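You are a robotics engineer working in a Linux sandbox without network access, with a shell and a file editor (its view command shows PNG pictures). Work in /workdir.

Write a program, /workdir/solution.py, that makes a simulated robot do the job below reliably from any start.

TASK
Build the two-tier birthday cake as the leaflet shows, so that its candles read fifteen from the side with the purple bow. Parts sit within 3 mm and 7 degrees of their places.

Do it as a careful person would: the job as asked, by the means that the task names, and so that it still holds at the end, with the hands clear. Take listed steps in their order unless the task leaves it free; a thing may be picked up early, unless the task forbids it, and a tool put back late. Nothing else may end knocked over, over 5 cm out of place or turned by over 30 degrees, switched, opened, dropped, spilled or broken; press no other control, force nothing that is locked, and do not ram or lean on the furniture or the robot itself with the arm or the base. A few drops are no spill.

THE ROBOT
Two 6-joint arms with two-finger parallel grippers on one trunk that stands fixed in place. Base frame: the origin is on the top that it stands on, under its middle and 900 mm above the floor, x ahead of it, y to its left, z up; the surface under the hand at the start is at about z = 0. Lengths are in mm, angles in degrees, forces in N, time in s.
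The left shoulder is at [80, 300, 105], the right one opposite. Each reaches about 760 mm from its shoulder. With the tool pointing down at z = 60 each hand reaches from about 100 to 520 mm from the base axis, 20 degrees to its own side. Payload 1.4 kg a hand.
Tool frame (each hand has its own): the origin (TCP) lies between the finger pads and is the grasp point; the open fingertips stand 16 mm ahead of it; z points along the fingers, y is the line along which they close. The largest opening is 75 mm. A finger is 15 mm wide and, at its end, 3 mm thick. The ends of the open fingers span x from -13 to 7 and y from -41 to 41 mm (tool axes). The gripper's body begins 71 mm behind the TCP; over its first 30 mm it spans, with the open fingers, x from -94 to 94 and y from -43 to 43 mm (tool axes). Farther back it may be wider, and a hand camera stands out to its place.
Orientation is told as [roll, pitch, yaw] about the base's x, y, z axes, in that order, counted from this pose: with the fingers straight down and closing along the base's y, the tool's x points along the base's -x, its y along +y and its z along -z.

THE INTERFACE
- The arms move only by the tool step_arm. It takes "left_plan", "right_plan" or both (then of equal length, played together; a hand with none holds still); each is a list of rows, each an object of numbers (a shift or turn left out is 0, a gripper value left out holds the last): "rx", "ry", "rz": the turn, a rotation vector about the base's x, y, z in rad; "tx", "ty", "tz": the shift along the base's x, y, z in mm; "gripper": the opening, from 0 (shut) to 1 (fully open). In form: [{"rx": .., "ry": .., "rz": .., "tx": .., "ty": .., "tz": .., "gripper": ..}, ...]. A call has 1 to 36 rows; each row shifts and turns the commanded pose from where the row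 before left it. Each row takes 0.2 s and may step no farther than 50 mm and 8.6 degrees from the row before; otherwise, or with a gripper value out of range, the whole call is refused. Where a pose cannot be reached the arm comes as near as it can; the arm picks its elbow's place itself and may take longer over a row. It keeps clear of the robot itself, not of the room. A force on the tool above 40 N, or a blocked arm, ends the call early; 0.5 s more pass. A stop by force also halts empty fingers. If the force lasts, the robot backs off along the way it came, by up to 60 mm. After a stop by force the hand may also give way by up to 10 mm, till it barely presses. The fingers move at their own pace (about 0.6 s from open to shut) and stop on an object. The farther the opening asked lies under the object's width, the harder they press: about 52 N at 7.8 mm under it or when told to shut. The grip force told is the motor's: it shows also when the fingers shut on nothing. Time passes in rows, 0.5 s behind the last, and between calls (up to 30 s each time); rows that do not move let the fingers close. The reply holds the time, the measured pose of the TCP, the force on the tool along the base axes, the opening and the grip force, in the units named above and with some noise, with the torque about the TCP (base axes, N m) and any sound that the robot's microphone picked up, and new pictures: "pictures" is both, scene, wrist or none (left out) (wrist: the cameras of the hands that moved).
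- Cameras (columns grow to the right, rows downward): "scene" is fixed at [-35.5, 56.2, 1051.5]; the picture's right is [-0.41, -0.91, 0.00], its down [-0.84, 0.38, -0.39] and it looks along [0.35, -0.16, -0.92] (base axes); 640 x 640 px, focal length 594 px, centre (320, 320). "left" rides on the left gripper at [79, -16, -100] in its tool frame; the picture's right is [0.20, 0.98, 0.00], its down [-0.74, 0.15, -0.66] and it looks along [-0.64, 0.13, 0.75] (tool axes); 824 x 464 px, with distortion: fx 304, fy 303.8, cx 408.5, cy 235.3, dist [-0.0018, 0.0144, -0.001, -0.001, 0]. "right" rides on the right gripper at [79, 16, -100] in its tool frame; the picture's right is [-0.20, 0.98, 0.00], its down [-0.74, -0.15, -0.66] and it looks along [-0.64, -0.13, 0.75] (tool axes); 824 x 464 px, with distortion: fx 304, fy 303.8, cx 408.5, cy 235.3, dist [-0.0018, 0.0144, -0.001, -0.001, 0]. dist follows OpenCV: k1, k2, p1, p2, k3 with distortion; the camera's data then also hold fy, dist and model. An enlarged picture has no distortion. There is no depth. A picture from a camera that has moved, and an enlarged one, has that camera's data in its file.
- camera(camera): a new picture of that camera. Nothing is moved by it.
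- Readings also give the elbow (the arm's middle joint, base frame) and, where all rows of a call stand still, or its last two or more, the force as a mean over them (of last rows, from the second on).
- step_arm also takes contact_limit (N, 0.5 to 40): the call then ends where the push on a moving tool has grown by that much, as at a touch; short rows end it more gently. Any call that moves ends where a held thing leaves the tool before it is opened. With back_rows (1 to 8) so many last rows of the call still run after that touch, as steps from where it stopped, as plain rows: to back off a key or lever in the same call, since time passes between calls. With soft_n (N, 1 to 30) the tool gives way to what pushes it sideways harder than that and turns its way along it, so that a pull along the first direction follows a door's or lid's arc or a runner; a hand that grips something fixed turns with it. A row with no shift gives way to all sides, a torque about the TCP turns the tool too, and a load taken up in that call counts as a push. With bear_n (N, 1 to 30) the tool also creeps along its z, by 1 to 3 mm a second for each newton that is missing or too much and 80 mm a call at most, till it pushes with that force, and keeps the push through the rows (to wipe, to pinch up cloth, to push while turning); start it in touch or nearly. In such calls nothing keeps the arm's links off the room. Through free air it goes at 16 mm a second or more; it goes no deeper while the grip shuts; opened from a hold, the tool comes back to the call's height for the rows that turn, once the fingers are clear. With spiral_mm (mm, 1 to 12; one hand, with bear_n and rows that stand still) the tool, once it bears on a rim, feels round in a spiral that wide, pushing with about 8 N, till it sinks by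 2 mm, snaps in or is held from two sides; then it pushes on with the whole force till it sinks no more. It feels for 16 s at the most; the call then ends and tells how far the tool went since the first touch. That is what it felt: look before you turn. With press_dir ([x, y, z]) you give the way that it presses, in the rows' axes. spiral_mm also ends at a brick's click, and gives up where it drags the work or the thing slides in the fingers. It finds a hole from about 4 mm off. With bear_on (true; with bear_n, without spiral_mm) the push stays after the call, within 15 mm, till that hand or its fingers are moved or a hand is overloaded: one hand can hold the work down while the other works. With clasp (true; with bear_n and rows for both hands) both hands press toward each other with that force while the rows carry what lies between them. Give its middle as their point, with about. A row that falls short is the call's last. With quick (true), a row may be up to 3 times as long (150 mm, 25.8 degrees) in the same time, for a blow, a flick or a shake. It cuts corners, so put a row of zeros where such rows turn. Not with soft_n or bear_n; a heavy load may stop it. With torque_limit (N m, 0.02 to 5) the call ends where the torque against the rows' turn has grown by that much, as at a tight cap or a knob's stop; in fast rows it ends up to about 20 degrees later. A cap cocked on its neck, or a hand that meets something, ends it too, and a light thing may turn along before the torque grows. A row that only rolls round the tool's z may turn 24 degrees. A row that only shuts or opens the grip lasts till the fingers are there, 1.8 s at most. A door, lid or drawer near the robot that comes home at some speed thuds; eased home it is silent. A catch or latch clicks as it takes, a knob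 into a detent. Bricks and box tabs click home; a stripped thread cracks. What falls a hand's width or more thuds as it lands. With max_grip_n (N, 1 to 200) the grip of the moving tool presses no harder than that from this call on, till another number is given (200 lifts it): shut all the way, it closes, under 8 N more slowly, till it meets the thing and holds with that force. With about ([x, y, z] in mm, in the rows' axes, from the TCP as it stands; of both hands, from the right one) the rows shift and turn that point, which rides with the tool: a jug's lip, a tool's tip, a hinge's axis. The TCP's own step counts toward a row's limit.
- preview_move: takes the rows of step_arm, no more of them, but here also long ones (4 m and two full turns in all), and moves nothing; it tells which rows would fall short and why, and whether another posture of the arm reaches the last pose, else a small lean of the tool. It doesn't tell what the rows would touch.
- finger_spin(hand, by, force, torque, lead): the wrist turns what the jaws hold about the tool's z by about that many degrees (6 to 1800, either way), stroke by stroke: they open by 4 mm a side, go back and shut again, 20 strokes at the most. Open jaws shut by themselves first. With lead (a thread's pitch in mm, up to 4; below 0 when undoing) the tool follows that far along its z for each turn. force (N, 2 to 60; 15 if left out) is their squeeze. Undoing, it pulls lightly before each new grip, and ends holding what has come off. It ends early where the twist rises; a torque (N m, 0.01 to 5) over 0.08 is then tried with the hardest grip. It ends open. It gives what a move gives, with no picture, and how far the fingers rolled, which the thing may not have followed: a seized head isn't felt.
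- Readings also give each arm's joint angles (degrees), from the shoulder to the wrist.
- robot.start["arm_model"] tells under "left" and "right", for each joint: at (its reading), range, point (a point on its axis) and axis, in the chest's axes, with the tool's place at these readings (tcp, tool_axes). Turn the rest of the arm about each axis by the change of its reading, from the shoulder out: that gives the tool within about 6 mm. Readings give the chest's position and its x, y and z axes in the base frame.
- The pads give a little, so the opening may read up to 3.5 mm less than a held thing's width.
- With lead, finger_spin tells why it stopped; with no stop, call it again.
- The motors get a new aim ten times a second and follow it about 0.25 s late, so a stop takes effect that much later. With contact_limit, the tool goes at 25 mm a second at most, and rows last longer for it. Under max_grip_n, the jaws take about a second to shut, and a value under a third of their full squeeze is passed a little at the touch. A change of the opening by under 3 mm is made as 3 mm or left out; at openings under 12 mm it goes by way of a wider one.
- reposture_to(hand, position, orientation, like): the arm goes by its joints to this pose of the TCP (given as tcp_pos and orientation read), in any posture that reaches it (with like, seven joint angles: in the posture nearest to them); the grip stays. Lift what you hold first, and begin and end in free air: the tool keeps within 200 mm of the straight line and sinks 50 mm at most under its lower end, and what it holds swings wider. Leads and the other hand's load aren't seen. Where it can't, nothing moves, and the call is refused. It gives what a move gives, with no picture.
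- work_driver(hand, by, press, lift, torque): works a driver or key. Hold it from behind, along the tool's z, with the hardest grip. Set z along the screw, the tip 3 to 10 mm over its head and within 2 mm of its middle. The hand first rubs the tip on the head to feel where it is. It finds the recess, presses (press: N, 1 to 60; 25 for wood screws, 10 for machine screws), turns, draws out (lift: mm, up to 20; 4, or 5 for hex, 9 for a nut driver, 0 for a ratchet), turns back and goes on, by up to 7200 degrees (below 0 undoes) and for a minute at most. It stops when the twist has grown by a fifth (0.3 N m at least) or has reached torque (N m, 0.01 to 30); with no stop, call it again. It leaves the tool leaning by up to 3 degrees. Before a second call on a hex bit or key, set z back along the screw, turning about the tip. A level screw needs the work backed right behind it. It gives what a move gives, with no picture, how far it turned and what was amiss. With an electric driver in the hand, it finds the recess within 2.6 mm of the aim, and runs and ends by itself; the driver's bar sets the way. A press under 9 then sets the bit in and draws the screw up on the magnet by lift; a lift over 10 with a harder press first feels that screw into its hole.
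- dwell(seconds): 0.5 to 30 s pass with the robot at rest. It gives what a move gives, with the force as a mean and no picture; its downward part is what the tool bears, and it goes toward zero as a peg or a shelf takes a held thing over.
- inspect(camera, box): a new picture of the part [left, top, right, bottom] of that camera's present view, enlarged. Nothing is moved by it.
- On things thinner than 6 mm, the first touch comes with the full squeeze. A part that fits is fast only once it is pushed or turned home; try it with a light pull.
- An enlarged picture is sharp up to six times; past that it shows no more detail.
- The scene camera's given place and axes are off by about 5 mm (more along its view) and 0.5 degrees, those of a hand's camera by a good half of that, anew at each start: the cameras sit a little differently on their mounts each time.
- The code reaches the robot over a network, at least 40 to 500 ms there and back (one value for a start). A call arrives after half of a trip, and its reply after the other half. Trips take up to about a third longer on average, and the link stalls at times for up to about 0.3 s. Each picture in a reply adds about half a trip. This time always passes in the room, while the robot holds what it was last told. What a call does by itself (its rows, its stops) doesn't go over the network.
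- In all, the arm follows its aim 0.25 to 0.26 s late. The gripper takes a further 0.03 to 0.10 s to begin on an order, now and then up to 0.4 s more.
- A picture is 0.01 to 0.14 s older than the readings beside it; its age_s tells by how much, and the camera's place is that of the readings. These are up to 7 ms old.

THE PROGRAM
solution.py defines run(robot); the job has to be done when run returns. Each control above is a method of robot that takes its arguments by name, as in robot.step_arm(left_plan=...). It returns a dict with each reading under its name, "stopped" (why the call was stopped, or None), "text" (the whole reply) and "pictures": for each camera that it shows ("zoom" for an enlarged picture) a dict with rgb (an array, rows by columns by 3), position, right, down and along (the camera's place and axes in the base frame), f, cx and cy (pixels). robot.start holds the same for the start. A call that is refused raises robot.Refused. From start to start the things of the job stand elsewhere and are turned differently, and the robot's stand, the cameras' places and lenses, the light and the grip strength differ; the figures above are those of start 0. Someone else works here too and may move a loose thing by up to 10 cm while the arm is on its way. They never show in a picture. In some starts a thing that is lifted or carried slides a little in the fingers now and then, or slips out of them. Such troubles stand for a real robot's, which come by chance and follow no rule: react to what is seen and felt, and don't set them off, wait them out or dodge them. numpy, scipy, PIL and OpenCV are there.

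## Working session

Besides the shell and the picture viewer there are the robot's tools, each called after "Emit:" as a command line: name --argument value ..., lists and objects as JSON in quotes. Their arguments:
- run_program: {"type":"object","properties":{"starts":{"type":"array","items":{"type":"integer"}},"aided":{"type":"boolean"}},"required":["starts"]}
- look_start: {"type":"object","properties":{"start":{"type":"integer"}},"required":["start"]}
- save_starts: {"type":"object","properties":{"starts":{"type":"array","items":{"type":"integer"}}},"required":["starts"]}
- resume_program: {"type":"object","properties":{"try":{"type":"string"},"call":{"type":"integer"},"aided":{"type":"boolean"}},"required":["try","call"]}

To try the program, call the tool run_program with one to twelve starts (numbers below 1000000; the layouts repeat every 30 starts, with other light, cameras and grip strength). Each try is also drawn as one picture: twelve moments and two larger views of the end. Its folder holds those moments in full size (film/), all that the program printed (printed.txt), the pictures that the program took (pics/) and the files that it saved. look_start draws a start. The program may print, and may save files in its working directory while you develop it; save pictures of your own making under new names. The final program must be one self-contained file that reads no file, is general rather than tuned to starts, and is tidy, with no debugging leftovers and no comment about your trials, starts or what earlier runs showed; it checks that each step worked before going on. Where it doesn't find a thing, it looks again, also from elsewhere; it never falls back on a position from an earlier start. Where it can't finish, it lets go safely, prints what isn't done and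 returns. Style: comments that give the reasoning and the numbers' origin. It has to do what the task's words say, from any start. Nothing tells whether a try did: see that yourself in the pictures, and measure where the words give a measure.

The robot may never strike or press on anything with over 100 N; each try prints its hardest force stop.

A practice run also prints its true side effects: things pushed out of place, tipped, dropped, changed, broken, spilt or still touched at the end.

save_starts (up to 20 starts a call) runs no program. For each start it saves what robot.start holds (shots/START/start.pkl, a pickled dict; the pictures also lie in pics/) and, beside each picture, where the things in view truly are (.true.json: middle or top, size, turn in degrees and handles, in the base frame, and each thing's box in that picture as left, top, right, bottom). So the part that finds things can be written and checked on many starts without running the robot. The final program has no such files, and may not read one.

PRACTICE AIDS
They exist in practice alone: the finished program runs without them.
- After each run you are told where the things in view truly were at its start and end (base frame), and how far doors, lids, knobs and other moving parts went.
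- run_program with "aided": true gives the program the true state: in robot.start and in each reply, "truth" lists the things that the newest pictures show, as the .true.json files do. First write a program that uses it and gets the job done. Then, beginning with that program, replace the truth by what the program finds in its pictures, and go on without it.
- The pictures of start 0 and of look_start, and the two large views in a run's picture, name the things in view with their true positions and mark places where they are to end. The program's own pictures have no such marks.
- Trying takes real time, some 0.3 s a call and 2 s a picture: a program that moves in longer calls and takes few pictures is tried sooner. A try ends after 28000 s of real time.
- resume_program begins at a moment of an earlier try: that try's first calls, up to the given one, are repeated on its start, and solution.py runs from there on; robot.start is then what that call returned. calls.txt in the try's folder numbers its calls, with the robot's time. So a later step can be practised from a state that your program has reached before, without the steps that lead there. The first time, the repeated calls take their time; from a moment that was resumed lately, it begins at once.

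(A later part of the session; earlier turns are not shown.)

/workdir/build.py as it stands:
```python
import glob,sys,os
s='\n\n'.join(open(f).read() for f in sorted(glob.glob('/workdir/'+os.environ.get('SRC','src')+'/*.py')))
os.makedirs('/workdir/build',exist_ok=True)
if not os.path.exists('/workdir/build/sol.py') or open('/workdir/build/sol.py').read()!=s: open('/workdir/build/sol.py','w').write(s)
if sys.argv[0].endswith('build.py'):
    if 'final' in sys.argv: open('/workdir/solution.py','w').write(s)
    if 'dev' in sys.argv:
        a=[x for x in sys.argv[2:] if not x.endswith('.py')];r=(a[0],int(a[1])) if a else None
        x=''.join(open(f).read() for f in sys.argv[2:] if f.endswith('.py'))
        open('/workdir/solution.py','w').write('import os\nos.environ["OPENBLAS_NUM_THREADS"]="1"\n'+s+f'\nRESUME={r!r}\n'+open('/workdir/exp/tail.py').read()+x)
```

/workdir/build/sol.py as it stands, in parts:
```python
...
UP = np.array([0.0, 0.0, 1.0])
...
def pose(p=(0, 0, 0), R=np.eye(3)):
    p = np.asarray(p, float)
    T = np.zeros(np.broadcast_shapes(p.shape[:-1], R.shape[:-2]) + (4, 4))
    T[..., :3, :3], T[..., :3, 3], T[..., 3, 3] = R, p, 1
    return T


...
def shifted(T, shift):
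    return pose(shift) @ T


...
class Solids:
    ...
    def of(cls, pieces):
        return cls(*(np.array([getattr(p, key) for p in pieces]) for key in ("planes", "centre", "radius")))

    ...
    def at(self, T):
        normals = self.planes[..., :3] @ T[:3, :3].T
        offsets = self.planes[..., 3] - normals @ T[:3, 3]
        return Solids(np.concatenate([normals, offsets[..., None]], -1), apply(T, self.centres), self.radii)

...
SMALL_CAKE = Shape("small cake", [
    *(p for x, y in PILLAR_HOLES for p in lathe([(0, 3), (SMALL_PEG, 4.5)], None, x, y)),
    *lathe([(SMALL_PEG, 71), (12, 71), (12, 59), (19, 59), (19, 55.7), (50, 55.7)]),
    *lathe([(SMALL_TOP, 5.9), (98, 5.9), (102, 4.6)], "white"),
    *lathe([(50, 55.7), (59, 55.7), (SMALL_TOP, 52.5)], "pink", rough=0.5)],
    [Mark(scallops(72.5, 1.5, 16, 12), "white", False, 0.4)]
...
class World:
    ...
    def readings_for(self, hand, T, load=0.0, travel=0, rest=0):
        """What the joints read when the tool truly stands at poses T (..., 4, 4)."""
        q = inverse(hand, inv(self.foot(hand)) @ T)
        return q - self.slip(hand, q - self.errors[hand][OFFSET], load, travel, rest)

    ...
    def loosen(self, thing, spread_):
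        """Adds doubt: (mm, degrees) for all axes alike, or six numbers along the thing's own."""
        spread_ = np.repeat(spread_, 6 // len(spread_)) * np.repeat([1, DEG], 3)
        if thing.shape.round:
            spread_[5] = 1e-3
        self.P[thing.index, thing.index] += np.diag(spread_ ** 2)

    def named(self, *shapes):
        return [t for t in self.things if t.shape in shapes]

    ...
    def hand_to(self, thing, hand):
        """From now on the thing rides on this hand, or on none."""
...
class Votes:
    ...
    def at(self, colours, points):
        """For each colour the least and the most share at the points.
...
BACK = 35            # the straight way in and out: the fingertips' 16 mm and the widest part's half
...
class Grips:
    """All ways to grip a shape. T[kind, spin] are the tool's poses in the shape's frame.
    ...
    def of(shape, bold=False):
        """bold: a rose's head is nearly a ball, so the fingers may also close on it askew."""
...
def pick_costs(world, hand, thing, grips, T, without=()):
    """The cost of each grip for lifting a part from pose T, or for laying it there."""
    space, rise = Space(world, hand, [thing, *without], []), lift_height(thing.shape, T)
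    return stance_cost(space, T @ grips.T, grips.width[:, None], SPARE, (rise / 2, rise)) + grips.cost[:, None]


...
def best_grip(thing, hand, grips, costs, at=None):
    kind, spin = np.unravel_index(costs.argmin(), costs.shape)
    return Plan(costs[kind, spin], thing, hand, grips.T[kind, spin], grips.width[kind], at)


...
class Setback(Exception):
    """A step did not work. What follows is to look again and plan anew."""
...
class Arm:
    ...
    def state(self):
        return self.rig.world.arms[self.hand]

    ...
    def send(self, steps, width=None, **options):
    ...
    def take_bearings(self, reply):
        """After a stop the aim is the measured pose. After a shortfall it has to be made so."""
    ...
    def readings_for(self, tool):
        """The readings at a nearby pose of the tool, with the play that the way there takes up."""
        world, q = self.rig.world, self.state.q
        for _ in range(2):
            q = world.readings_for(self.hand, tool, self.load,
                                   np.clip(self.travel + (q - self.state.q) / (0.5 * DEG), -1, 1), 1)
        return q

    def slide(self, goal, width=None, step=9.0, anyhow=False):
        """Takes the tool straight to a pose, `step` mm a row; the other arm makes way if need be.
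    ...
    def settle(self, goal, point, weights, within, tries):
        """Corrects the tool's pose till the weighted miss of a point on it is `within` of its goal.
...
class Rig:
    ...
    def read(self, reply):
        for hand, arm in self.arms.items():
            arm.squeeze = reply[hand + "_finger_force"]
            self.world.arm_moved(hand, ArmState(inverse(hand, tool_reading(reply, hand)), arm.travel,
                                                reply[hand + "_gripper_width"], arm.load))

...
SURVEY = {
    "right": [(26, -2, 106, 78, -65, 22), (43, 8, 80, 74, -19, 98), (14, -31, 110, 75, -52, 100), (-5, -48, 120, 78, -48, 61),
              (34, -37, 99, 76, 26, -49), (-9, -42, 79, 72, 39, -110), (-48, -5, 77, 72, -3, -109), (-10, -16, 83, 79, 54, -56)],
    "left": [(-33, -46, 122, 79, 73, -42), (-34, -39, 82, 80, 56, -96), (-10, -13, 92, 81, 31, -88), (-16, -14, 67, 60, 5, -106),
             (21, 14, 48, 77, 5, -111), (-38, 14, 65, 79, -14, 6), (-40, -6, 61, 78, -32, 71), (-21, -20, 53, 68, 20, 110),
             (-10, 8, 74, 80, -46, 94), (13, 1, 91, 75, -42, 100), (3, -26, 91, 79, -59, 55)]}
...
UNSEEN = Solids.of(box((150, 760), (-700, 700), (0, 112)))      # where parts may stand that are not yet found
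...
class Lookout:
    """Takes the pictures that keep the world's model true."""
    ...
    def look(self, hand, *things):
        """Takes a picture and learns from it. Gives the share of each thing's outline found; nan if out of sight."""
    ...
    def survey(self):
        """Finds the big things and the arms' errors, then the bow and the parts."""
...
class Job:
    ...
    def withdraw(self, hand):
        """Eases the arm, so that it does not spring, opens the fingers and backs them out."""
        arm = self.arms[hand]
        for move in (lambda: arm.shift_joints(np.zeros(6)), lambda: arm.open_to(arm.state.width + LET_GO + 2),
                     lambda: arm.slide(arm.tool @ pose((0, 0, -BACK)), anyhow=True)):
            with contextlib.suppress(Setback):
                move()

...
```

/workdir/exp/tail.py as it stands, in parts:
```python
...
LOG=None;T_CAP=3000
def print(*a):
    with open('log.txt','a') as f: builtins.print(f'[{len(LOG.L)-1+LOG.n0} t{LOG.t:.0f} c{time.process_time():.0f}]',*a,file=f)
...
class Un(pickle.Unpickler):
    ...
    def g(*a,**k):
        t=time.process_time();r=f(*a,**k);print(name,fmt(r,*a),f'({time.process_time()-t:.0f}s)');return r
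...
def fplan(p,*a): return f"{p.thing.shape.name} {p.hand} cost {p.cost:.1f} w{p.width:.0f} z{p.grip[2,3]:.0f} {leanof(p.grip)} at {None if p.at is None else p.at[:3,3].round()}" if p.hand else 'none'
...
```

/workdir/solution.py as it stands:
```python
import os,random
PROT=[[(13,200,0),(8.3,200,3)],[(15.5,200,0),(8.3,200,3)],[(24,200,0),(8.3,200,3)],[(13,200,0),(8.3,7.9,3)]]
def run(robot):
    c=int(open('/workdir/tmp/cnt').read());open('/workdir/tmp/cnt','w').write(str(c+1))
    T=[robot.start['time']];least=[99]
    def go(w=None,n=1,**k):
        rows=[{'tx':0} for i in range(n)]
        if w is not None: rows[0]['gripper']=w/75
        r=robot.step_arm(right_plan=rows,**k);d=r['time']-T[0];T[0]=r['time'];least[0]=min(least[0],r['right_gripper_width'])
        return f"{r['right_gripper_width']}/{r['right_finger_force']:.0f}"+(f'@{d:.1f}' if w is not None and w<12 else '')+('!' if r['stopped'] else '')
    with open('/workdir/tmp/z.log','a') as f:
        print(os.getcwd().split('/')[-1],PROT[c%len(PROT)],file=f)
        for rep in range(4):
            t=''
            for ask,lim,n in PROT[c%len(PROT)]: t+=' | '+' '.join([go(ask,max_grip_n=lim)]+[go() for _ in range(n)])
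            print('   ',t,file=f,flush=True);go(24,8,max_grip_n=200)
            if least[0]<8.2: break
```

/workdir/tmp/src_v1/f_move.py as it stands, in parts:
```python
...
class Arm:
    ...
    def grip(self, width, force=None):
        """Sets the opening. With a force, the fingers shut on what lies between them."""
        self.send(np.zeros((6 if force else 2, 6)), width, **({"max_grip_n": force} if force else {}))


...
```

```bash
cd /workdir && cat > exp/z4.py <<'E'
def run(robot):
    T=[robot.start['time']]
    def go(w=None,**k):
        rows=[{'tx':0} if x is None else {'gripper':x/75} for x in (w if isinstance(w,list) else [w])]
        r=robot.step_arm(right_plan=rows,**k);d=r['time']-T[0];T[0]=r['time']
        return f"{r['right_gripper_width']}/{r['right_finger_force']:.0f}@{d:.1f}{'!' if r['stopped'] else ''}"
    with open('log.txt','w') as f:
        def S(*seq):
            t=go(15.5,max_grip_n=200)
            for s in seq:
                w,lim=s if isinstance(s,tuple) else (s,None)
                t+=f" | {'' if w is None else w}{'' if lim is None else f' L{lim}'}: "+go(w,**({} if lim is None else {'max_grip_n':lim}))
            print(t,file=f,flush=True)
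        S(10.2,10.2,10.9,10.4,9.8,10.6,11.2,10.9)
        S(7,10.9,10.4,9.8,9.0,8.5,10,11.0,11.4)
        S(11.1,10.8,10.2,9.5,10.5)
        S(11.1,8.1,9,10.5)
        S(8.8,9.3,10.5,10.9)
        S(8.8,10.5,10.9)
        S(8.8,(None,6),(None,1),(None,6),(None,12),(None,6))
        S((0,6),(None,1),(None,6),(None,30),(None,6),(None,12),(None,15),(None,9))
        S(7,(None,6),(None,12),(None,7))
        S([8.8,10.5],None)
        S([10.2,10.9],None)
        S([7,10.5],None)
        S([7,None,10.5],None)
        S([5,10.5],None)
        S([11.1,10.5],None)
        S([10.2,7,10.5],None)
    print('end')
E
cp exp/z4.py solution.py
```

```text
(no output)
```

Emit:
resume_program --try "028_start190" --call 41 --aided true

```text
start 190: the program ran to its end; ended at 201 s after 81 calls; force stops 0; side effects: cake candle five is still touched; picture: runs/035_start190/film.png
truly, at the start (base frame, mm): large pink cake middle [283.0, -143.0, 40.0], turned -91.0 degrees; white cake pillar middle [322.0, 282.0, 57.0], turned -163.0 degrees; white cake pillar middle [426.0, 272.0, 21.0], turned 6.0 degrees; white cake pillar middle [284.0, 265.0, 20.0], turned -46.0 degrees; white cake pillar middle [388.0, 78.0, 57.0], turned -44.0 degrees; red rose pick middle [571.0, 302.0, 11.0], turned 61.0 degrees; red rose pick middle [317.0, 210.0, 34.0], turned 175.0 degrees; yellow rose pick middle [439.0, 315.0, 15.0], turned -160.0 degrees; small pink cake middle [335.0, -439.0, 73.0], turned -90.0 degrees; purple one candle middle [190.0, -373.0, 44.0], turned -90.0 degrees; purple five candle middle [190.0, -448.0, 44.0], turned -90.0 degrees; gold crown topper middle [163.0, -526.0, 45.0], turned -157.0 degrees; water bottle cap middle [381.0, 315.0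, 7.0], turned -87.0 degrees; leaflet middle [548.0, -220.0, 133.0], turned -90.0 degrees; dark trimmings board middle [418.0, 155.0, 22.0], turned -90.0 degrees; dark tier board middle [290.0, -458.0, 15.0], turned -90.0 degrees
truly, at the end (base frame, mm): large pink cake middle [283.0, -143.0, 40.0], turned -91.0 degrees; white cake pillar middle [322.0, 282.0, 57.0], turned -163.0 degrees; white cake pillar middle [426.0, 272.0, 21.0], turned 6.0 degrees; white cake pillar middle [284.0, 265.0, 20.0], turned -46.0 degrees; white cake pillar middle [388.0, 78.0, 57.0], turned -44.0 degrees; red rose pick middle [571.0, 302.0, 11.0], turned 61.0 degrees; yellow rose pick middle [439.0, 315.0, 15.0], turned -160.0 degrees; small pink cake middle [335.0, -439.0, 73.0], turned -90.0 degrees; purple one candle middle [190.0, -373.0, 44.0], turned -90.0 degrees; purple five candle middle [189.0, -448.0, 44.0], turned -91.0 degrees; gold crown topper middle [163.0, -526.0, 45.0], turned -157.0 degrees; dark tier board middle [290.0, -458.0, 15.0], turned -90.0 degrees; wooden cone board middle [468.0, -445.0, -170.0], turned -90.0 degrees; leaflet middle [548.0, -220.0, 133.0], turned -90.0 degrees
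end
```

```bash
cd /workdir; cat runs/035*/log.txt
```

```text
15.0/0@1.0 | 10.2: 11.4/25@0.9 | 10.2: 11.4/25@0.8 | 10.9: 11.4/25@0.8 | 10.4: 11.4/25@0.8 | 9.8: 11.4/25@0.7 | 10.6: 11.4/24@0.8 | 11.2: 11.0/59@0.8 | 10.9: 11.0/59@0.8
15.0/0@1.3 | 7: 11.0/51@1.0 | 10.9: 11.0/52@0.7 | 10.4: 11.8/12@1.3 | 9.8: 11.6/23@0.8 | 9.0: 11.4/29@0.7 | 8.5: 11.2/34@0.9 | 10: 11.6/19@1.3 | 11.0: 11.0/59@1.2 | 11.4: 12.0/5@1.4
16.0/0@0.8 | 11.1: 11.8/6@0.9 | 10.8: 11.8/5@0.8 | 10.2: 11.6/16@1.3 | 9.5: 11.4/22@1.3 | 10.5: 11.8/13@1.2
15.8/0@1.3 | 11.1: 11.8/8@1.0 | 8.1: 11.2/34@1.0 | 9: 11.2/30@1.2 | 10.5: 11.6/14@0.8
15.6/0@1.3 | 8.8: 11.4/29@0.9 | 9.3: 11.4/24@1.3 | 10.5: 11.8/13@0.8 | 10.9: 11.8/13@0.8
15.8/0@1.2 | 8.8: 11.4/27@1.4 | 10.5: 11.4/27@0.8 | 10.9: 11.4/27@0.8
15.4/0@0.9 | 8.8: 11.4/27@1.1 |  L6: 11.4/27@0.8 |  L1: 11.4/27@0.7 |  L6: 11.4/27@0.8 |  L12: 11.4/27@0.8 |  L6: 11.4/26@0.7
15.4/0@1.0 | 0 L6: 11.8/10@1.0 |  L1: 11.8/6@1.4 |  L6: 11.8/6@0.7 |  L30: 11.4/27@1.3 |  L6: 11.8/8@0.8 |  L12: 11.8/9@0.8 |  L15: 11.6/16@1.2 |  L9: 11.8/12@1.3
15.8/0@1.3 | 7: 11.2/49@1.1 |  L6: 11.8/9@1.3 |  L12: 11.8/9@0.8 |  L7: 11.8/9@0.8
15.8/0@1.2 | [8.8, 10.5]: 11.4/26@1.4 | : 11.4/26@0.8
15.4/0@0.8 | [10.2, 10.9]: 11.4/24@1.3 | : 11.4/24@0.8
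15.4/0@0.8 | [7, 10.5]: 11.8/12@1.9 | : 11.8/13@0.7
15.8/0@1.0 | [7, None, 10.5]: 11.8/12@2.1 | : 11.8/12@0.7
15.8/0@1.3 | [5, 10.5]: 11.8/14@1.7 | : 11.8/14@0.8
15.8/0@1.2 | [11.1, 10.5]: 11.6/16@1.7 | : 11.6/17@0.8
15.6/0@1.2 | [10.2, 7, 10.5]: 11.8/12@2.1 | : 11.8/12@0.8
```

```bash
cd /workdir && cat src/e_take.py
```

```text
# ---------------------------------------------------------------- grips

MASS = {SMALL_CAKE: 0.46, PILLAR: 0.02, CROWN: 0.03, **dict.fromkeys([*ROSES.values(), *CANDLES.values()], 0.01)}
# How deep a part sinks into its seat.
SINKS = {SMALL_CAKE: SMALL_PEG, PILLAR: 32, CROWN: 40,
         **dict.fromkeys(ROSES.values(), 24), **dict.fromkeys(CANDLES.values(), CANDLE_PEG)}
ALL_ROUND = np.arange(0, 360, 10)
# Where a shape is gripped: height on its axis, width there, turns about the axis, and a cost.
STATIONS = {
    PILLAR: [(89, 24, ALL_ROUND, 0), (68, 18, ALL_ROUND, 0), (56, 18, ALL_ROUND, 0.2), (16, 14, ALL_ROUND, 1)],
    SMALL_CAKE: [(85, 12, ALL_ROUND, 0)],
    CROWN: [(52, 31, ALL_ROUND, 0.5), (62, 36, ALL_ROUND, 1), (24, 19.2, ALL_ROUND, 0), (10, 19.2, ALL_ROUND, 0.5)],
    **dict.fromkeys(ROSES.values(), [(35, 30, ALL_ROUND, 0), (10, 5.1, ALL_ROUND, 1)]),
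    CANDLES["candle 1"]: [(z, 12, (90, 270), cost) for z, cost in ((30, 0.5), (42, 0), (55, 0.3))]
    + [(37, 9.4, (0, 180), 1.5), (8, 3.6, (90, 270), 2)],
    CANDLES["candle 5"]: [(z, 12, (90, 270), cost) for z, cost in ((27, 0.5), (42, 0), (57, 0.3))]
    + [(32, 27, (0, 180), 1.5), (8, 3.6, (90, 270), 2)]}
SPARE = 14           # by so much the fingers open wider than the part: twice the hand's error, on each side
LET_GO = 7           # and by so much to let go of it
BACK = 35            # the straight way in and out: the fingertips' 16 mm and the widest part's half
HANDOVER_COST = 4.0  # about that of a grip with 2 mm of room: a hand-over is one more thing that may fail


class Grips:
    """All ways to grip a shape. T[kind, spin] are the tool's poses in the shape's frame.

    Only a round shape has more than one spin: it may be put down at another than it was taken.
    """

    def __init__(self, T, width, cost):
        self.T, self.width, self.cost = np.array(T), np.array(width, float), np.array(cost, float)

    @staticmethod
    @functools.cache
    def of(shape, bold=False):
        """bold: a rose's head is nearly a ball, so the fingers may also close on it askew."""
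        rows = []
        for (height, width, spins, cost), lean, back, skew in itertools.product(
                STATIONS[shape], range(-170, 181, 10), (2, 10), (0, -20, 20, -40, 40, -60, 60)):
            if skew and not (bold and shape in ROSES.values() and width > 10 and back > 2 and 30 <= abs(lean) <= 150):
                continue
            turn = rot(2, np.array(spins) * DEG) @ rot(1, lean * DEG) @ TOOL_DOWN @ rot(2, skew * DEG)
            T = pose((0, 0, height), turn) @ pose((1.5, 0, -back))
            # The fingers must shut on this station first, and pass the rest of the shape on their way in.
            shut = shape.solids.gap(*hand_spheres("left", T[0], width)).min()
            way_in = T[0] @ pose(np.outer(range(0, -BACK, -7), UP))
            if shut > -0.8 and shape.solids.gap(*hand_spheres("left", way_in, width + SPARE)).min() > 3:
                # The small cake hangs safest where its dowel lies along the fingers.
                cost += back / 16 + abs(skew) / 20 + (lean / 25) ** 2 * (shape is SMALL_CAKE)
                rows += [(T, width, cost)] if shape.round else [(t[None], width, cost) for t in T]
        return Grips(*zip(*rows))

    @classmethod
    def present(cls, thing, width):
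        """The grip that a part is held with. The holes' play lets it go in leaning by 3 degrees."""
        spins = rot(2, ALL_ROUND * DEG if thing.shape.round else np.zeros(1))
        leans = [np.eye(3)] + [rot(2, a) @ rot(0, 3 * DEG) @ rot(2, -a) for a in np.arange(0, 360, 60) * DEG]
        return cls([pose(R=lean @ spins) @ inv(thing.T) for lean in leans], [width] * 7, [0] + [1] * 6)


def tightness(gap):
    """The cost of a gap: nothing at 12 mm, 4 at 2 mm and 10 where it grazes."""
    return np.where(gap > GRAZE, 4 * ((12 - np.clip(gap, GRAZE, 12)) / 10) ** 3, np.inf)


def stance_cost(space, tool, width, spare, rises):
    """The cost of tool poses (..., 4, 4) that are entered along the fingers and left upward, or the reverse."""
    shape, tool = tool.shape[:-2], tool.reshape(-1, 4, 4)
    width, alive, cost = np.broadcast_to(width, shape).ravel(), np.arange(len(tool)), np.full(len(tool), np.inf)
    gap, room = np.full(len(tool), 12.0), np.full(len(tool), 14 * DEG)
    for back, rise in [(0, 0), (BACK, 0), (BACK / 2, 0)] + [(0, rise) for rise in rises]:
        q = space.joints(shifted(tool[alive] @ pose((0, 0, -back)), rise * UP))
        gap[alive] = np.minimum(gap[alive], space.gap(q, width[alive] + spare * (rise == 0), 12))
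        room[alive] = np.minimum(room[alive], joint_room(q))
        alive = alive[gap[alive] > GRAZE]
    cost[alive] = (tightness(gap) + 5 * (1 - room / (14 * DEG)) ** 2)[alive]
    return cost.reshape(shape)


def lift_height(shape, T):
    """How far a part is lifted straight up: a standing one may stick in a hole as deep as its peg."""
    return 18 + SINKS[shape] * (T[2, 2] > 0.9)


def pick_costs(world, hand, thing, grips, T, without=()):
    """The cost of each grip for lifting a part from pose T, or for laying it there."""
    space, rise = Space(world, hand, [thing, *without], []), lift_height(thing.shape, T)
    return stance_cost(space, T @ grips.T, grips.width[:, None], SPARE, (rise / 2, rise)) + grips.cost[:, None]


def place_costs(world, hand, shape, grips, seat, extra=()):
    """The cost of each grip for lowering a part into its seat."""
    space = Space(world, hand, [t for t in world.things if t.hand], list(extra))
    space.load, tool, depth = MASS[shape], seat @ grips.T, SINKS[shape]
    # A push along the fingers is steadiest, and the camera sees the peg best from the side.
    eye = unit(apply(tool, CAMERA[hand][None, :3, 3])[..., 0, :] - seat[:3, 3])
    return (stance_cost(space, tool, grips.width[:, None], LET_GO, (depth / 2 + 4, depth + 18))
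            + 1.2 * (1 + tool[..., 2, 2]) + np.abs(eye[..., 2]) ** 4 + grips.cost[:, None])


def crowding(hand, tools, widths, other, width, spare):
    """The cost of a hand's grips on a part that the other hand has with the grip `other`."""
    solids = Solids.join([gripper_solids(OTHER[hand], width + wider).at(other @ pose((0, 0, -back)))
                          for wider, back in ((0, 0), (spare, 0), (spare, 20))])
    gap = np.full(tools.shape[:2], 14.0)
    for back in (0, 15, 30):
        alive = np.nonzero(gap > 2)
        spheres = hand_spheres(hand, tools[alive] @ pose((0, 0, -back)), widths[alive[0]])
        gap[alive] = np.minimum(gap[alive], solids.gap(*spheres, 14).min(-1))
    # Both arms' errors add up here, so the gap counts as 2 mm less.
    return tightness(np.where(gap > 2, gap - 2, -np.inf))


def ways_on(world, shape, grips, seat):
    """Yields the cost of getting a part to its seat, for each hand and each kind of grip.

    At first without a hand-over, then with one more allowed each time.
    """
    costs = {hand: place_costs(world, hand, shape, grips, seat).min(1) for hand in HANDS}
    yield costs
    for _ in range(0 if shape is SMALL_CAKE else 3):
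        before, costs = costs, dict(costs)
        for hand in HANDS:
            left = before[OTHER[hand]].copy()
            for _ in range(10):
                k = left.argmin()
                if left[k] == np.inf:
                    break
                shared = crowding(hand, grips.T, grips.width + LET_GO, grips.T[k, 0], grips.width[k], SPARE).min(1)
                costs[hand] = np.minimum(costs[hand], left[k] + HANDOVER_COST + shared + grips.cost)
                # Grips much like this one would tell nothing new.
                left[np.linalg.norm(apply(grips.T[:, 0], [(0, 0, 0), (0, 0, -40), (0, 30, 0)])
                                    - apply(grips.T[k, 0], [(0, 0, 0), (0, 0, -40), (0, 30, 0)]), axis=-1).max(1) < 19] = np.inf
        yield costs


class Plan:
    """The next thing to do with a part: which hand is to grip it how, and where it is to be then."""

    def __init__(self, cost=np.inf, thing=None, hand=None, grip=None, width=None, at=None):
        self.cost, self.thing, self.hand, self.grip, self.width, self.at = cost, thing, hand, grip, width, at


def cheapest(plans):
    return min(plans, key=lambda plan: plan.cost, default=Plan())


def best_grip(thing, hand, grips, costs, at=None):
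    kind, spin = np.unravel_index(costs.argmin(), costs.shape)
    return Plan(costs[kind, spin], thing, hand, grips.T[kind, spin], grips.width[kind], at)


def plan_pick(world, things, seat, bold=False):
    """The best part and grip to begin the way to a seat with.

    bold: with grips askew too, and nudging other loose parts that lie in the fingers' way.
    """
    shape, best = things[0].shape, Plan()
    grips = Grips.of(shape, bold)
    picks = {(thing, hand): pick_costs(world, hand, thing, grips, thing.T) for thing in things for hand in HANDS}
    if bold:
        light = [t for t in world.things if t.shape in MASS and t.shape is not SMALL_CAKE and t.T[2, 3] < BIG_TOP / 2]
        picks = {(thing, hand): np.minimum(costs, pick_costs(world, hand, thing, grips, thing.T, light) + 8)
                 for (thing, hand), costs in picks.items()}
    least = min(costs.min() for costs in picks.values())
    for count, onward in enumerate(ways_on(world, shape, grips, seat)):
        best = cheapest(best_grip(thing, hand, grips, costs + onward[hand][:, None]) for (thing, hand), costs in picks.items())
        if best.cost <= least + min(costs.min() for costs in onward.values()) + (count + 1) * (HANDOVER_COST + 1):
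            break
    if shape is not SMALL_CAKE:
        return best
    # The small cake is too heavy to hand over, but it fits its stand at each quarter turn.
    for quarters in (1, 2, 3):
        turned = things[0].T @ pose(R=rot(2, quarters * np.pi / 2))
        there = {hand: pick_costs(world, hand, things[0], grips, turned) for hand in HANDS}
        then = HANDOVER_COST + min((there[hand] + onward[hand][:, None]).min() for hand in HANDS)
        best = cheapest([best] + [best_grip(things[0], hand, grips, picks[things[0], hand] + there[hand] + then, turned)
                                  for hand in HANDS])
    return best


def plan_meeting(world, thing, grips, onward):
    """Where the hands best meet, and how the other one takes the part, given its costs from there on."""
    giver, taker, rng, best = thing.hand, OTHER[thing.hand], world.rng, Plan()
    given, width = inv(thing.T), world.arms[giver].width + 2
    kinds = np.flatnonzero(np.isfinite(onward))
    costs = (crowding(taker, grips.T[kinds], grips.width[kinds] + SPARE, given, width, LET_GO)
             + onward[kinds, None] + HANDOVER_COST)
    # The hands meet over the table's middle, in one of many random poses that suit both arms.
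    spaces = {hand: Space(world, hand, [thing], []) for hand in HANDS}
    meetings = pose(rng.uniform((180, -260, 110), (430, 260, 380), (6000, 3)), Rotation.random(6000, random_state=rng).as_matrix())
    q = spaces[giver].joints(meetings @ given)
    meetings = meetings[(joint_room(q) > 8 * DEG) & (Space(world, giver, others=[]).gap(q, width) > MARGIN)]
    for k in np.argsort((costs + rng.uniform(0, 0.7, costs.shape)).ravel())[:60]:
        kind, spin = kinds[k // costs.shape[1]], k % costs.shape[1]
        cost, grip, wide = costs.ravel()[k], grips.T[kind, spin], grips.width[kind]
        if cost >= best.cost:
            continue
        at = meetings[joint_room(spaces[taker].joints(meetings @ grip)) > 8 * DEG][:40]
        extra = (stance_cost(spaces[giver], at @ given, width, LET_GO, ()) + at[:, 2, 3] / 300
                 + stance_cost(spaces[taker], at @ grip, wide, SPARE, ()))
        for i in np.argsort(extra)[:3]:
            if cost + extra[i] < best.cost:
                arm = world.arm_solids(giver, ArmState(spaces[giver].joints(at[i] @ given), 0, width))
                if Space(world, taker, [thing], [arm]).gap(spaces[taker].joints(at[i, None] @ grip), wide)[0] > 1:
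                    best = Plan(cost + extra[i], thing, taker, grip, wide, at[i])
    return best


def plan_held(world, thing, seat):
    """What to do with a held part: the grip as it is to stand on the seat, or a hand-over."""
    held, grips = Grips.present(thing, world.arms[thing.hand].width + 2), Grips.of(thing.shape)
    best = best_grip(thing, thing.hand, held, place_costs(world, thing.hand, thing.shape, held, seat))
    if thing.shape is not SMALL_CAKE and best.cost > 2 * HANDOVER_COST:
        for count, onward in enumerate(ways_on(world, thing.shape, grips, seat)):
            best = cheapest([best, plan_meeting(world, thing, grips, onward[OTHER[thing.hand]])])
            if best.cost < (count + 4) * HANDOVER_COST:
                break
    return best


def resting_place(world, thing):
    """A pose just above a free spot of the table, at which the hand can let a part go; or None."""
    hand, rng, count = thing.hand, world.rng, 600
    turns = rot(2, rng.uniform(0, 2 * np.pi, count)) @ rot(1, rng.uniform(0, 1.2, count)) @ rot(2, rng.uniform(0, 2 * np.pi, count))
    T = pose(rng.uniform((200, -450, 0), (500, 450, 0), (count, 3)), turns @ TOOL_DOWN @ thing.T[:3, :3])
    T[:, 2, 3] = 3 - apply(T, thing.shape.corners)[..., 2].min(1)
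    space, middle = Space(world, hand, [thing], []), (T @ thing.shape.middle)[:, :3, 3]
    cost = (stance_cost(space, T @ inv(thing.T), world.arms[hand].width, SPARE, (20, 40)) + middle[:, 2] / 5
            + tightness(space.solids.gap(middle, thing.shape.radius + 10)))
    return T[cost.argmin()] if cost.min() < np.inf else None
```

```bash
cd /workdir && cat > exp/z5.py <<'E'

SURVEY.pop('left')
ROWS=[[7.3,9.0]]
def _run(robot):
    s=int(os.getcwd().split('start')[-1])
    Lookout.find_bow=Lookout.cover=Lookout.find_missing=lambda *a:None
    job=Job(robot);job.eyes.survey();w=job.world;rig=job.rig;sm=w.named(SMALL_CAKE)[0];g=Grips.of(SMALL_CAKE);h='right';arm=job.arms[h]
    line=None;W=np.diag([1,1,.7,25,25,25])
    def rd(): return f' {arm.state.width}/{arm.squeeze:.0f}'
    for k in range(3):
        y=(sm.T@g.T)[...,:3,1]
        c=pick_costs(w,h,sm,g,sm.T)+(0 if line is None else 100*(np.abs(y@line)>.35))+20*((sm.T@g.T)[...,0,2]<0)
        p=best_grip(sm,h,g,c);line=(sm.T@p.grip)[:3,1];print(fplan(p),'az %.0f'%(np.degrees(np.arctan2(line[1],line[0]))%180))
        if p.cost>60: break
        def tool(b): return sm.T@p.grip@pose((0,0,-b))
        rig.go(h,w.readings_for(h,tool(BACK)),26,[UNSEEN.at(pose((0,0,-30)))])
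        for b in (BACK/2,0):
            job.eyes.look(h,sm);arm.slide(tool(b),26);arm.settle(tool(b),np.zeros(3),W,2.5 if b else 1.5,2)
        arm.send(np.zeros((1,6)),15.5,max_grip_n=200);t=rd()+' |';t0=LOG.t;low=arm.tool
        try:
            r=robot.step_arm(right_plan=[{'tx':0} if x is None else {'gripper':x/75} for x in ROWS[s%len(ROWS)]]);rig.read(r);t+=rd()+f'@{LOG.t-t0:.1f}'
            if r['stopped']: arm.take_bearings(r);raise Setback('stop')
            for i in range(2): arm.send(np.zeros((1,6)));t+=rd()
            w.hand_to(sm,h);arm.slide(shifted(arm.tool,14*UP));t+=' ^'+rd()+f" Fz{LOG.L[-1][2]['right_force'][2]}"
            for i in range(2): arm.send(np.zeros((8,6)));t+=rd()
            arm.slide(low,step=5);t+=' v'+rd()
        except Setback: t+=rd()+'!'
        print('SHUT',k,t)
        if sm.hand: w.hand_to(sm,None);w.loosen(sm,(3,3,1,1,1,4))
        job.withdraw(h)
        if '!' in t: break
    print('end')
E
python3 build.py dev exp/z5.py
```

```text
(no output)
```

Emit:
run_program --starts '[211,213,214,215]' --aided true

```text
start 211: the program ran to its end; ended at 124 s after 64 calls; force stops 0; side effects: cake top tier broken; picture: runs/036_start211/film.png
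truly, at the start (base frame, mm): large pink cake middle [291.0, 61.0, 40.0], turned -93.0 degrees; white cake pillar middle [602.0, 355.0, 12.0], turned -116.0 degrees; white cake pillar middle [552.0, 425.0, 20.0], turned 95.0 degrees; white cake pillar middle [285.0, 214.0, 47.0], turned -101.0 degrees; white cake pillar middle [427.0, 289.0, 57.0], turned 25.0 degrees; red rose pick middle [667.0, 291.0, 11.0], turned -38.0 degrees; red rose pick middle [520.0, 175.0, 14.0], turned 21.0 degrees; yellow rose pick middle [438.0, 268.0, 32.0], turned 166.0 degrees; yellow rose pick middle [364.0, 479.0, 36.0], turned 100.0 degrees; small pink cake middle [316.0, -252.0, 73.0], turned -86.0 degrees; purple one candle middle [167.0, -199.0, 44.0], turned -86.0 degrees; purple five candle middle [172.0, -273.0, 44.0], turned -86.0 degrees; gold crown topper middle [239.0, -127.0, 19.0], turned -6.0 degrees; dark trimmings board middle [418.0, 355.0, 22.0], turned -90.0 degrees; dark tier board middle [273.0, -276.0, 15.0], turned -86.0 degrees; purple mug middle [612.0, -367.0, 46.0], turned -25.0 degrees
truly, at the end (base frame, mm): large pink cake middle [291.0, 61.0, 40.0], turned -93.0 degrees; white cake pillar middle [602.0, 355.0, 12.0], turned -116.0 degrees; white cake pillar middle [552.0, 425.0, 20.0], turned 95.0 degrees; white cake pillar middle [285.0, 214.0, 47.0], turned -101.0 degrees; white cake pillar middle [427.0, 289.0, 57.0], turned 25.0 degrees; red rose pick middle [667.0, 291.0, 11.0], turned -38.0 degrees; red rose pick middle [520.0, 175.0, 14.0], turned 21.0 degrees; yellow rose pick middle [438.0, 268.0, 32.0], turned 166.0 degrees; yellow rose pick middle [364.0, 479.0, 36.0], turned 100.0 degrees; small pink cake middle [313.0, -254.0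, 65.0], turned -87.0 degrees; purple one candle middle [167.0, -199.0, 44.0], turned -86.0 degrees; purple five candle middle [172.0, -273.0, 44.0], turned -86.0 degrees; gold crown topper middle [239.0, -127.0, 19.0], turned -6.0 degrees; dark tier board middle [273.0, -276.0, 15.0], turned -86.0 degrees; purple mug middle [612.0, -367.0, 46.0], turned -25.0 degrees; leaflet middle [558.0, -14.0, 133.0], turned -90.0 degrees
[64 t124 c6] end | setbacks 1

start 213: the program ran to its end; ended at 85 s after 40 calls; force stops 0; side effects: cake top tier broken; picture: runs/036_start213/film.png
truly, at the start (base frame, mm): large pink cake middle [203.0, -19.0, 40.0], turned 0.0 degrees; white cake pillar middle [510.0, 334.0, 57.0], turned -137.0 degrees; white cake pillar middle [521.0, 230.0, 57.0], turned 122.0 degrees; white cake pillar middle [319.0, 224.0, 57.0], turned -110.0 degrees; red rose pick middle [175.0, 356.0, 11.0], turned -67.0 degrees; red rose pick middle [427.0, 241.0, 32.0], turned 178.0 degrees; yellow rose pick middle [558.0, 143.0, 17.0], turned -28.0 degrees; yellow rose pick middle [406.0, 334.0, 21.0], turned 126.0 degrees; small pink cake middle [333.0, -321.0, 73.0], turned -89.0 degrees; purple one candle middle [186.0, -259.0, 44.0], turned -89.0 degrees; purple five candle middle [188.0, -334.0, 44.0], turned -89.0 degrees; gold crown topper middle [153.0, -467.0, 45.0], turned 124.0 degrees; dark trimmings board middle [418.0, 255.0, 22.0], turned -90.0 degrees; water bottle cap middle [382.0, 412.0, 7.0], turned -90.0 degrees; dark tier board middle [288.0, -342.0, 15.0], turned -89.0 degrees; leaflet middle [554.0, -113.0, 133.0], turned -91.0 degrees
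truly, at the end (base frame, mm): large pink cake middle [203.0, -19.0, 40.0], turned 0.0 degrees; white cake pillar middle [203.0, 194.0, 12.0], turned 92.0 degrees; white cake pillar middle [510.0, 334.0, 57.0], turned -137.0 degrees; white cake pillar middle [521.0, 230.0, 57.0], turned 122.0 degrees; white cake pillar middle [319.0, 224.0, 57.0], turned -110.0 degrees; red rose pick middle [175.0, 356.0, 11.0], turned -67.0 degrees; red rose pick middle [427.0, 241.0, 32.0], turned 178.0 degrees; yellow rose pick middle [558.0, 143.0, 17.0], turned -28.0 degrees; yellow rose pick middle [406.0, 334.0, 21.0], turned 126.0 degrees; small pink cake middle [332.0, -321.0, 73.0], turned -89.0 degrees; purple one candle middle [186.0, -259.0, 44.0], turned -89.0 degrees; purple five candle middle [188.0, -334.0, 44.0], turned -89.0 degrees; gold crown topper middle [153.0, -467.0, 45.0], turned 124.0 degrees; dark tier board middle [288.0, -342.0, 15.0], turned -89.0 degrees; leaflet middle [554.0, -113.0, 133.0], turned -91.0 degrees; purple mug middle [661.0, -465.0, 46.0], turned -13.0 degrees
[40 t85 c6] end | setbacks 1

start 214: the program ran to its end; ended at 149 s after 91 calls; force stops 0; side effects: cake top tier broken; picture: runs/036_start214/film.png
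truly, at the start (base frame, mm): large pink cake middle [275.0, -122.0, 40.0], turned -94.0 degrees; white cake pillar middle [549.0, 18.0, 47.0], turned -17.0 degrees; white cake pillar middle [567.0, 273.0, 47.0], turned -157.0 degrees; white cake pillar middle [301.0, 135.0, 57.0], turned -146.0 degrees; white cake pillar middle [519.0, 143.0, 57.0], turned 17.0 degrees; red rose pick middle [390.0, 45.0, 34.0], turned -98.0 degrees; red rose pick middle [418.0, 231.0, 21.0], turned 125.0 degrees; yellow rose pick middle [235.0, 77.0, 15.0], turned -30.0 degrees; yellow rose pick middle [564.0, 130.0, 17.0], turned 87.0 degrees; small pink cake middle [311.0, -436.0, 73.0], turned -92.0 degrees; purple one candle middle [169.0, -366.0, 44.0], turned -92.0 degrees; purple five candle middle [166.0, -441.0, 44.0], turned -92.0 degrees; gold crown topper middle [233.0, -549.0, 45.0], turned -25.0 degrees; water bottle cap middle [382.0, 312.0, 7.0], turned -90.0 degrees; leaflet middle [530.0, -239.0, 133.0], turned -89.0 degrees; dark trimmings board middle [418.0, 155.0, 22.0], turned -90.0 degrees
truly, at the end (base frame, mm): large pink cake middle [275.0, -122.0, 40.0], turned -94.0 degrees; white cake pillar middle [549.0, 18.0, 47.0], turned -17.0 degrees; white cake pillar middle [567.0, 273.0, 47.0], turned -157.0 degrees; white cake pillar middle [301.0, 135.0, 57.0], turned -146.0 degrees; white cake pillar middle [519.0, 143.0, 57.0], turned 17.0 degrees; red rose pick middle [390.0, 45.0, 34.0], turned -98.0 degrees; red rose pick middle [418.0, 231.0, 21.0], turned 125.0 degrees; yellow rose pick middle [235.0, 77.0, 15.0], turned -30.0 degrees; yellow rose pick middle [564.0, 130.0, 17.0], turned 87.0 degrees; small pink cake middle [311.0, -435.0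, 67.0], turned -78.0 degrees; purple one candle middle [170.0, -366.0, 44.0], turned -92.0 degrees; purple five candle middle [167.0, -440.0, 44.0], turned -92.0 degrees; gold crown topper middle [234.0, -549.0, 45.0], turned -25.0 degrees; dark tier board middle [267.0, -454.0, 15.0], turned -92.0 degrees; leaflet middle [530.0, -239.0, 133.0], turned -89.0 degrees; purple mug middle [619.0, -585.0, 46.0], turned -7.0 degrees
[91 t149 c7] end | setbacks 0

start 215: the program ran to its end; ended at 171 s after 91 calls; force stops 0; side effects: none; picture: runs/036_start215/film.png
truly, at the start (base frame, mm): large pink cake middle [293.0, -148.0, 40.0], turned -171.0 degrees; white cake pillar middle [536.0, 62.0, 57.0], turned 28.0 degrees; white cake pillar middle [521.0, 260.0, 57.0], turned 57.0 degrees; white cake pillar middle [558.0, 155.0, 20.0], turned -75.0 degrees; white cake pillar middle [409.0, 189.0, 33.0], turned -93.0 degrees; red rose pick middle [315.0, 292.0, 17.0], turned -162.0 degrees; red rose pick middle [431.0, -8.0, 22.0], turned 18.0 degrees; yellow rose pick middle [262.0, 41.0, 22.0], turned 24.0 degrees; yellow rose pick middle [199.0, 197.0, 15.0], turned -11.0 degrees; small pink cake middle [325.0, -463.0, 73.0], turned -95.0 degrees; purple one candle middle [186.0, -386.0, 44.0], turned -95.0 degrees; purple five candle middle [180.0, -460.0, 44.0], turned -95.0 degrees; gold crown topper middle [303.0, -581.0, 45.0], turned 60.0 degrees; water bottle cap middle [382.0, 312.0, 7.0], turned -90.0 degrees; leaflet middle [547.0, -210.0, 133.0], turned -89.0 degrees; dark trimmings board middle [418.0, 155.0, 22.0], turned -90.0 degrees
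truly, at the end (base frame, mm): large pink cake middle [293.0, -148.0, 40.0], turned -171.0 degrees; white cake pillar middle [536.0, 62.0, 57.0], turned 28.0 degrees; white cake pillar middle [521.0, 260.0, 57.0], turned 57.0 degrees; white cake pillar middle [558.0, 155.0, 20.0], turned -75.0 degrees; white cake pillar middle [409.0, 189.0, 33.0], turned -93.0 degrees; red rose pick middle [315.0, 292.0, 17.0], turned -162.0 degrees; yellow rose pick middle [199.0, 197.0, 15.0], turned -11.0 degrees; small pink cake middle [323.0, -463.0, 73.0], turned -91.0 degrees; purple one candle middle [186.0, -386.0, 44.0], turned -95.0 degrees; purple five candle middle [180.0, -460.0, 44.0], turned -95.0 degrees; gold crown topper middle [303.0, -581.0, 45.0], turned 60.0 degrees; dark tier board middle [279.0, -479.0, 15.0], turned -95.0 degrees; purple mug middle [597.0, -619.0, 46.0], turned 2.0 degrees; leaflet middle [547.0, -210.0, 133.0], turned -89.0 degrees; water bottle cap middle [382.0, 312.0, 7.0], turned -90.0 degrees; zested lime middle [730.0, -360.0, 27.0], turned -159.0 degrees
[91 t170 c7] end | setbacks 0
```

```bash
cd /workdir; grep -E "SHUT|cost|SETB" runs/036*/log.txt | cut -c10-200
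```

```text
start211/log.txt:[25 t69 c6] small cake right cost 0.3 w12 z87 lean 10 at None az 44
start211/log.txt:[44 t98 c6] SHUT 0  15.6/0 | 10.3/15@1.4 9.7/8 9.7/7 ^ 9.7/6 Fz-6.5 9.7/6 9.7/6 v 9.7/6
start211/log.txt:[48 t103 c6] small cake right cost 0.3 w12 z87 lean 10 at None az 114
start211/log.txt:[60 t120 c6] SETBACK the right arm stopped: stopped in row 1 (right hand): the held thing left the tool; the commanded pose is now the measured one
start211/log.txt:[60 t120 c6] SHUT 1  15.6/0 | 9.7/7@2.2 9.4/7 7.4/50!
start213/log.txt:[25 t64 c6] small cake right cost 0.3 w12 z87 lean 10 at None az 50
start213/log.txt:[36 t81 c6] SETBACK the right arm stopped: stopped in row 1 (right hand): the held thing left the tool; the commanded pose is now the measured one
start213/log.txt:[36 t81 c6] SHUT 0  15.4/0 | 9.9/19@1.4 5.8/60!
start214/log.txt:[25 t66 c6] small cake right cost 0.3 w12 z87 lean 10 at None az 8
start214/log.txt:[43 t92 c6] SHUT 0  15.7/0 | 9.7/6@1.8 9.7/7 9.7/6 ^ 9.7/7 Fz-6.0 9.7/7 9.7/6 v 9.7/6
start214/log.txt:[47 t96 c6] small cake right cost 0.3 w12 z87 lean 10 at None az 78
start214/log.txt:[65 t119 c7] SHUT 1  15.7/0 | 8.9/54@1.8 5.4/54 8.6/0 ^ 8.6/0 Fz-2.0 8.6/0 8.6/0 v 8.6/1
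start214/log.txt:[69 t123 c7] small cake right cost 0.3 w12 z87 lean 10 at None az 7
start214/log.txt:[87 t144 c7] SHUT 2  15.7/1 | 11.3/24@1.7 11.1/23 10.8/22 ^ 10.5/21 Fz-8.6 10.5/21 10.5/20 v 10.5/20
start215/log.txt:[25 t73 c6] small cake right cost 0.3 w12 z87 lean 10 at None az 35
start215/log.txt:[43 t103 c6] SHUT 0  16.0/0 | 10.5/14@1.5 9.8/4 9.8/4 ^ 9.8/5 Fz-7.1 9.8/5 9.8/4 v 9.8/4
start215/log.txt:[47 t108 c6] small cake right cost 0.7 w12 z87 lean 10 at None az 115
start215/log.txt:[65 t134 c6] SHUT 1  16.0/0 | 9.8/7@2.1 9.8/7 9.8/7 ^ 9.8/6 Fz-6.3 9.8/6 9.8/6 v 9.8/6
start215/log.txt:[69 t139 c6] small cake right cost 0.3 w12 z87 lean 10 at None az 45
start215/log.txt:[87 t166 c7] SHUT 2  15.6/0 | 9.8/4@2.2 9.8/4 10.1/5 ^ 9.8/4 Fz-6.2 9.8/4 9.8/4 v 9.8/4
```

```bash
cd /workdir && python3 - <<'E'
s=open('exp/z5.py').read()
a=s.index("            r=robot.step_arm(");b=s.index("            w.hand_to(sm,h)")
s=s[:a]+"""            arm.send(np.zeros((1,6)),7);t+=rd()+f'@{LOG.t-t0:.1f}';t0=LOG.t
            arm.send(np.zeros((1,6)),max_grip_n=4);t+=' L'+rd()+f'@{LOG.t-t0:.1f}'
            for i in range(2): arm.send(np.zeros((1,6)));t+=rd()
            if arm.state.width>9.6:
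                t0=LOG.t;arm.send(np.zeros((1,6)),max_grip_n=9.5);t+=' R'+rd()+f'@{LOG.t-t0:.1f}'
                for i in range(2): arm.send(np.zeros((1,6)));t+=rd()
"""+s[b:]
s=s.replace("ROWS=[[7.3,9.0]]\n","")
open('exp/z6.py','w').write(s)
E
python3 build.py dev exp/z6.py
```

```text
(no output)
```

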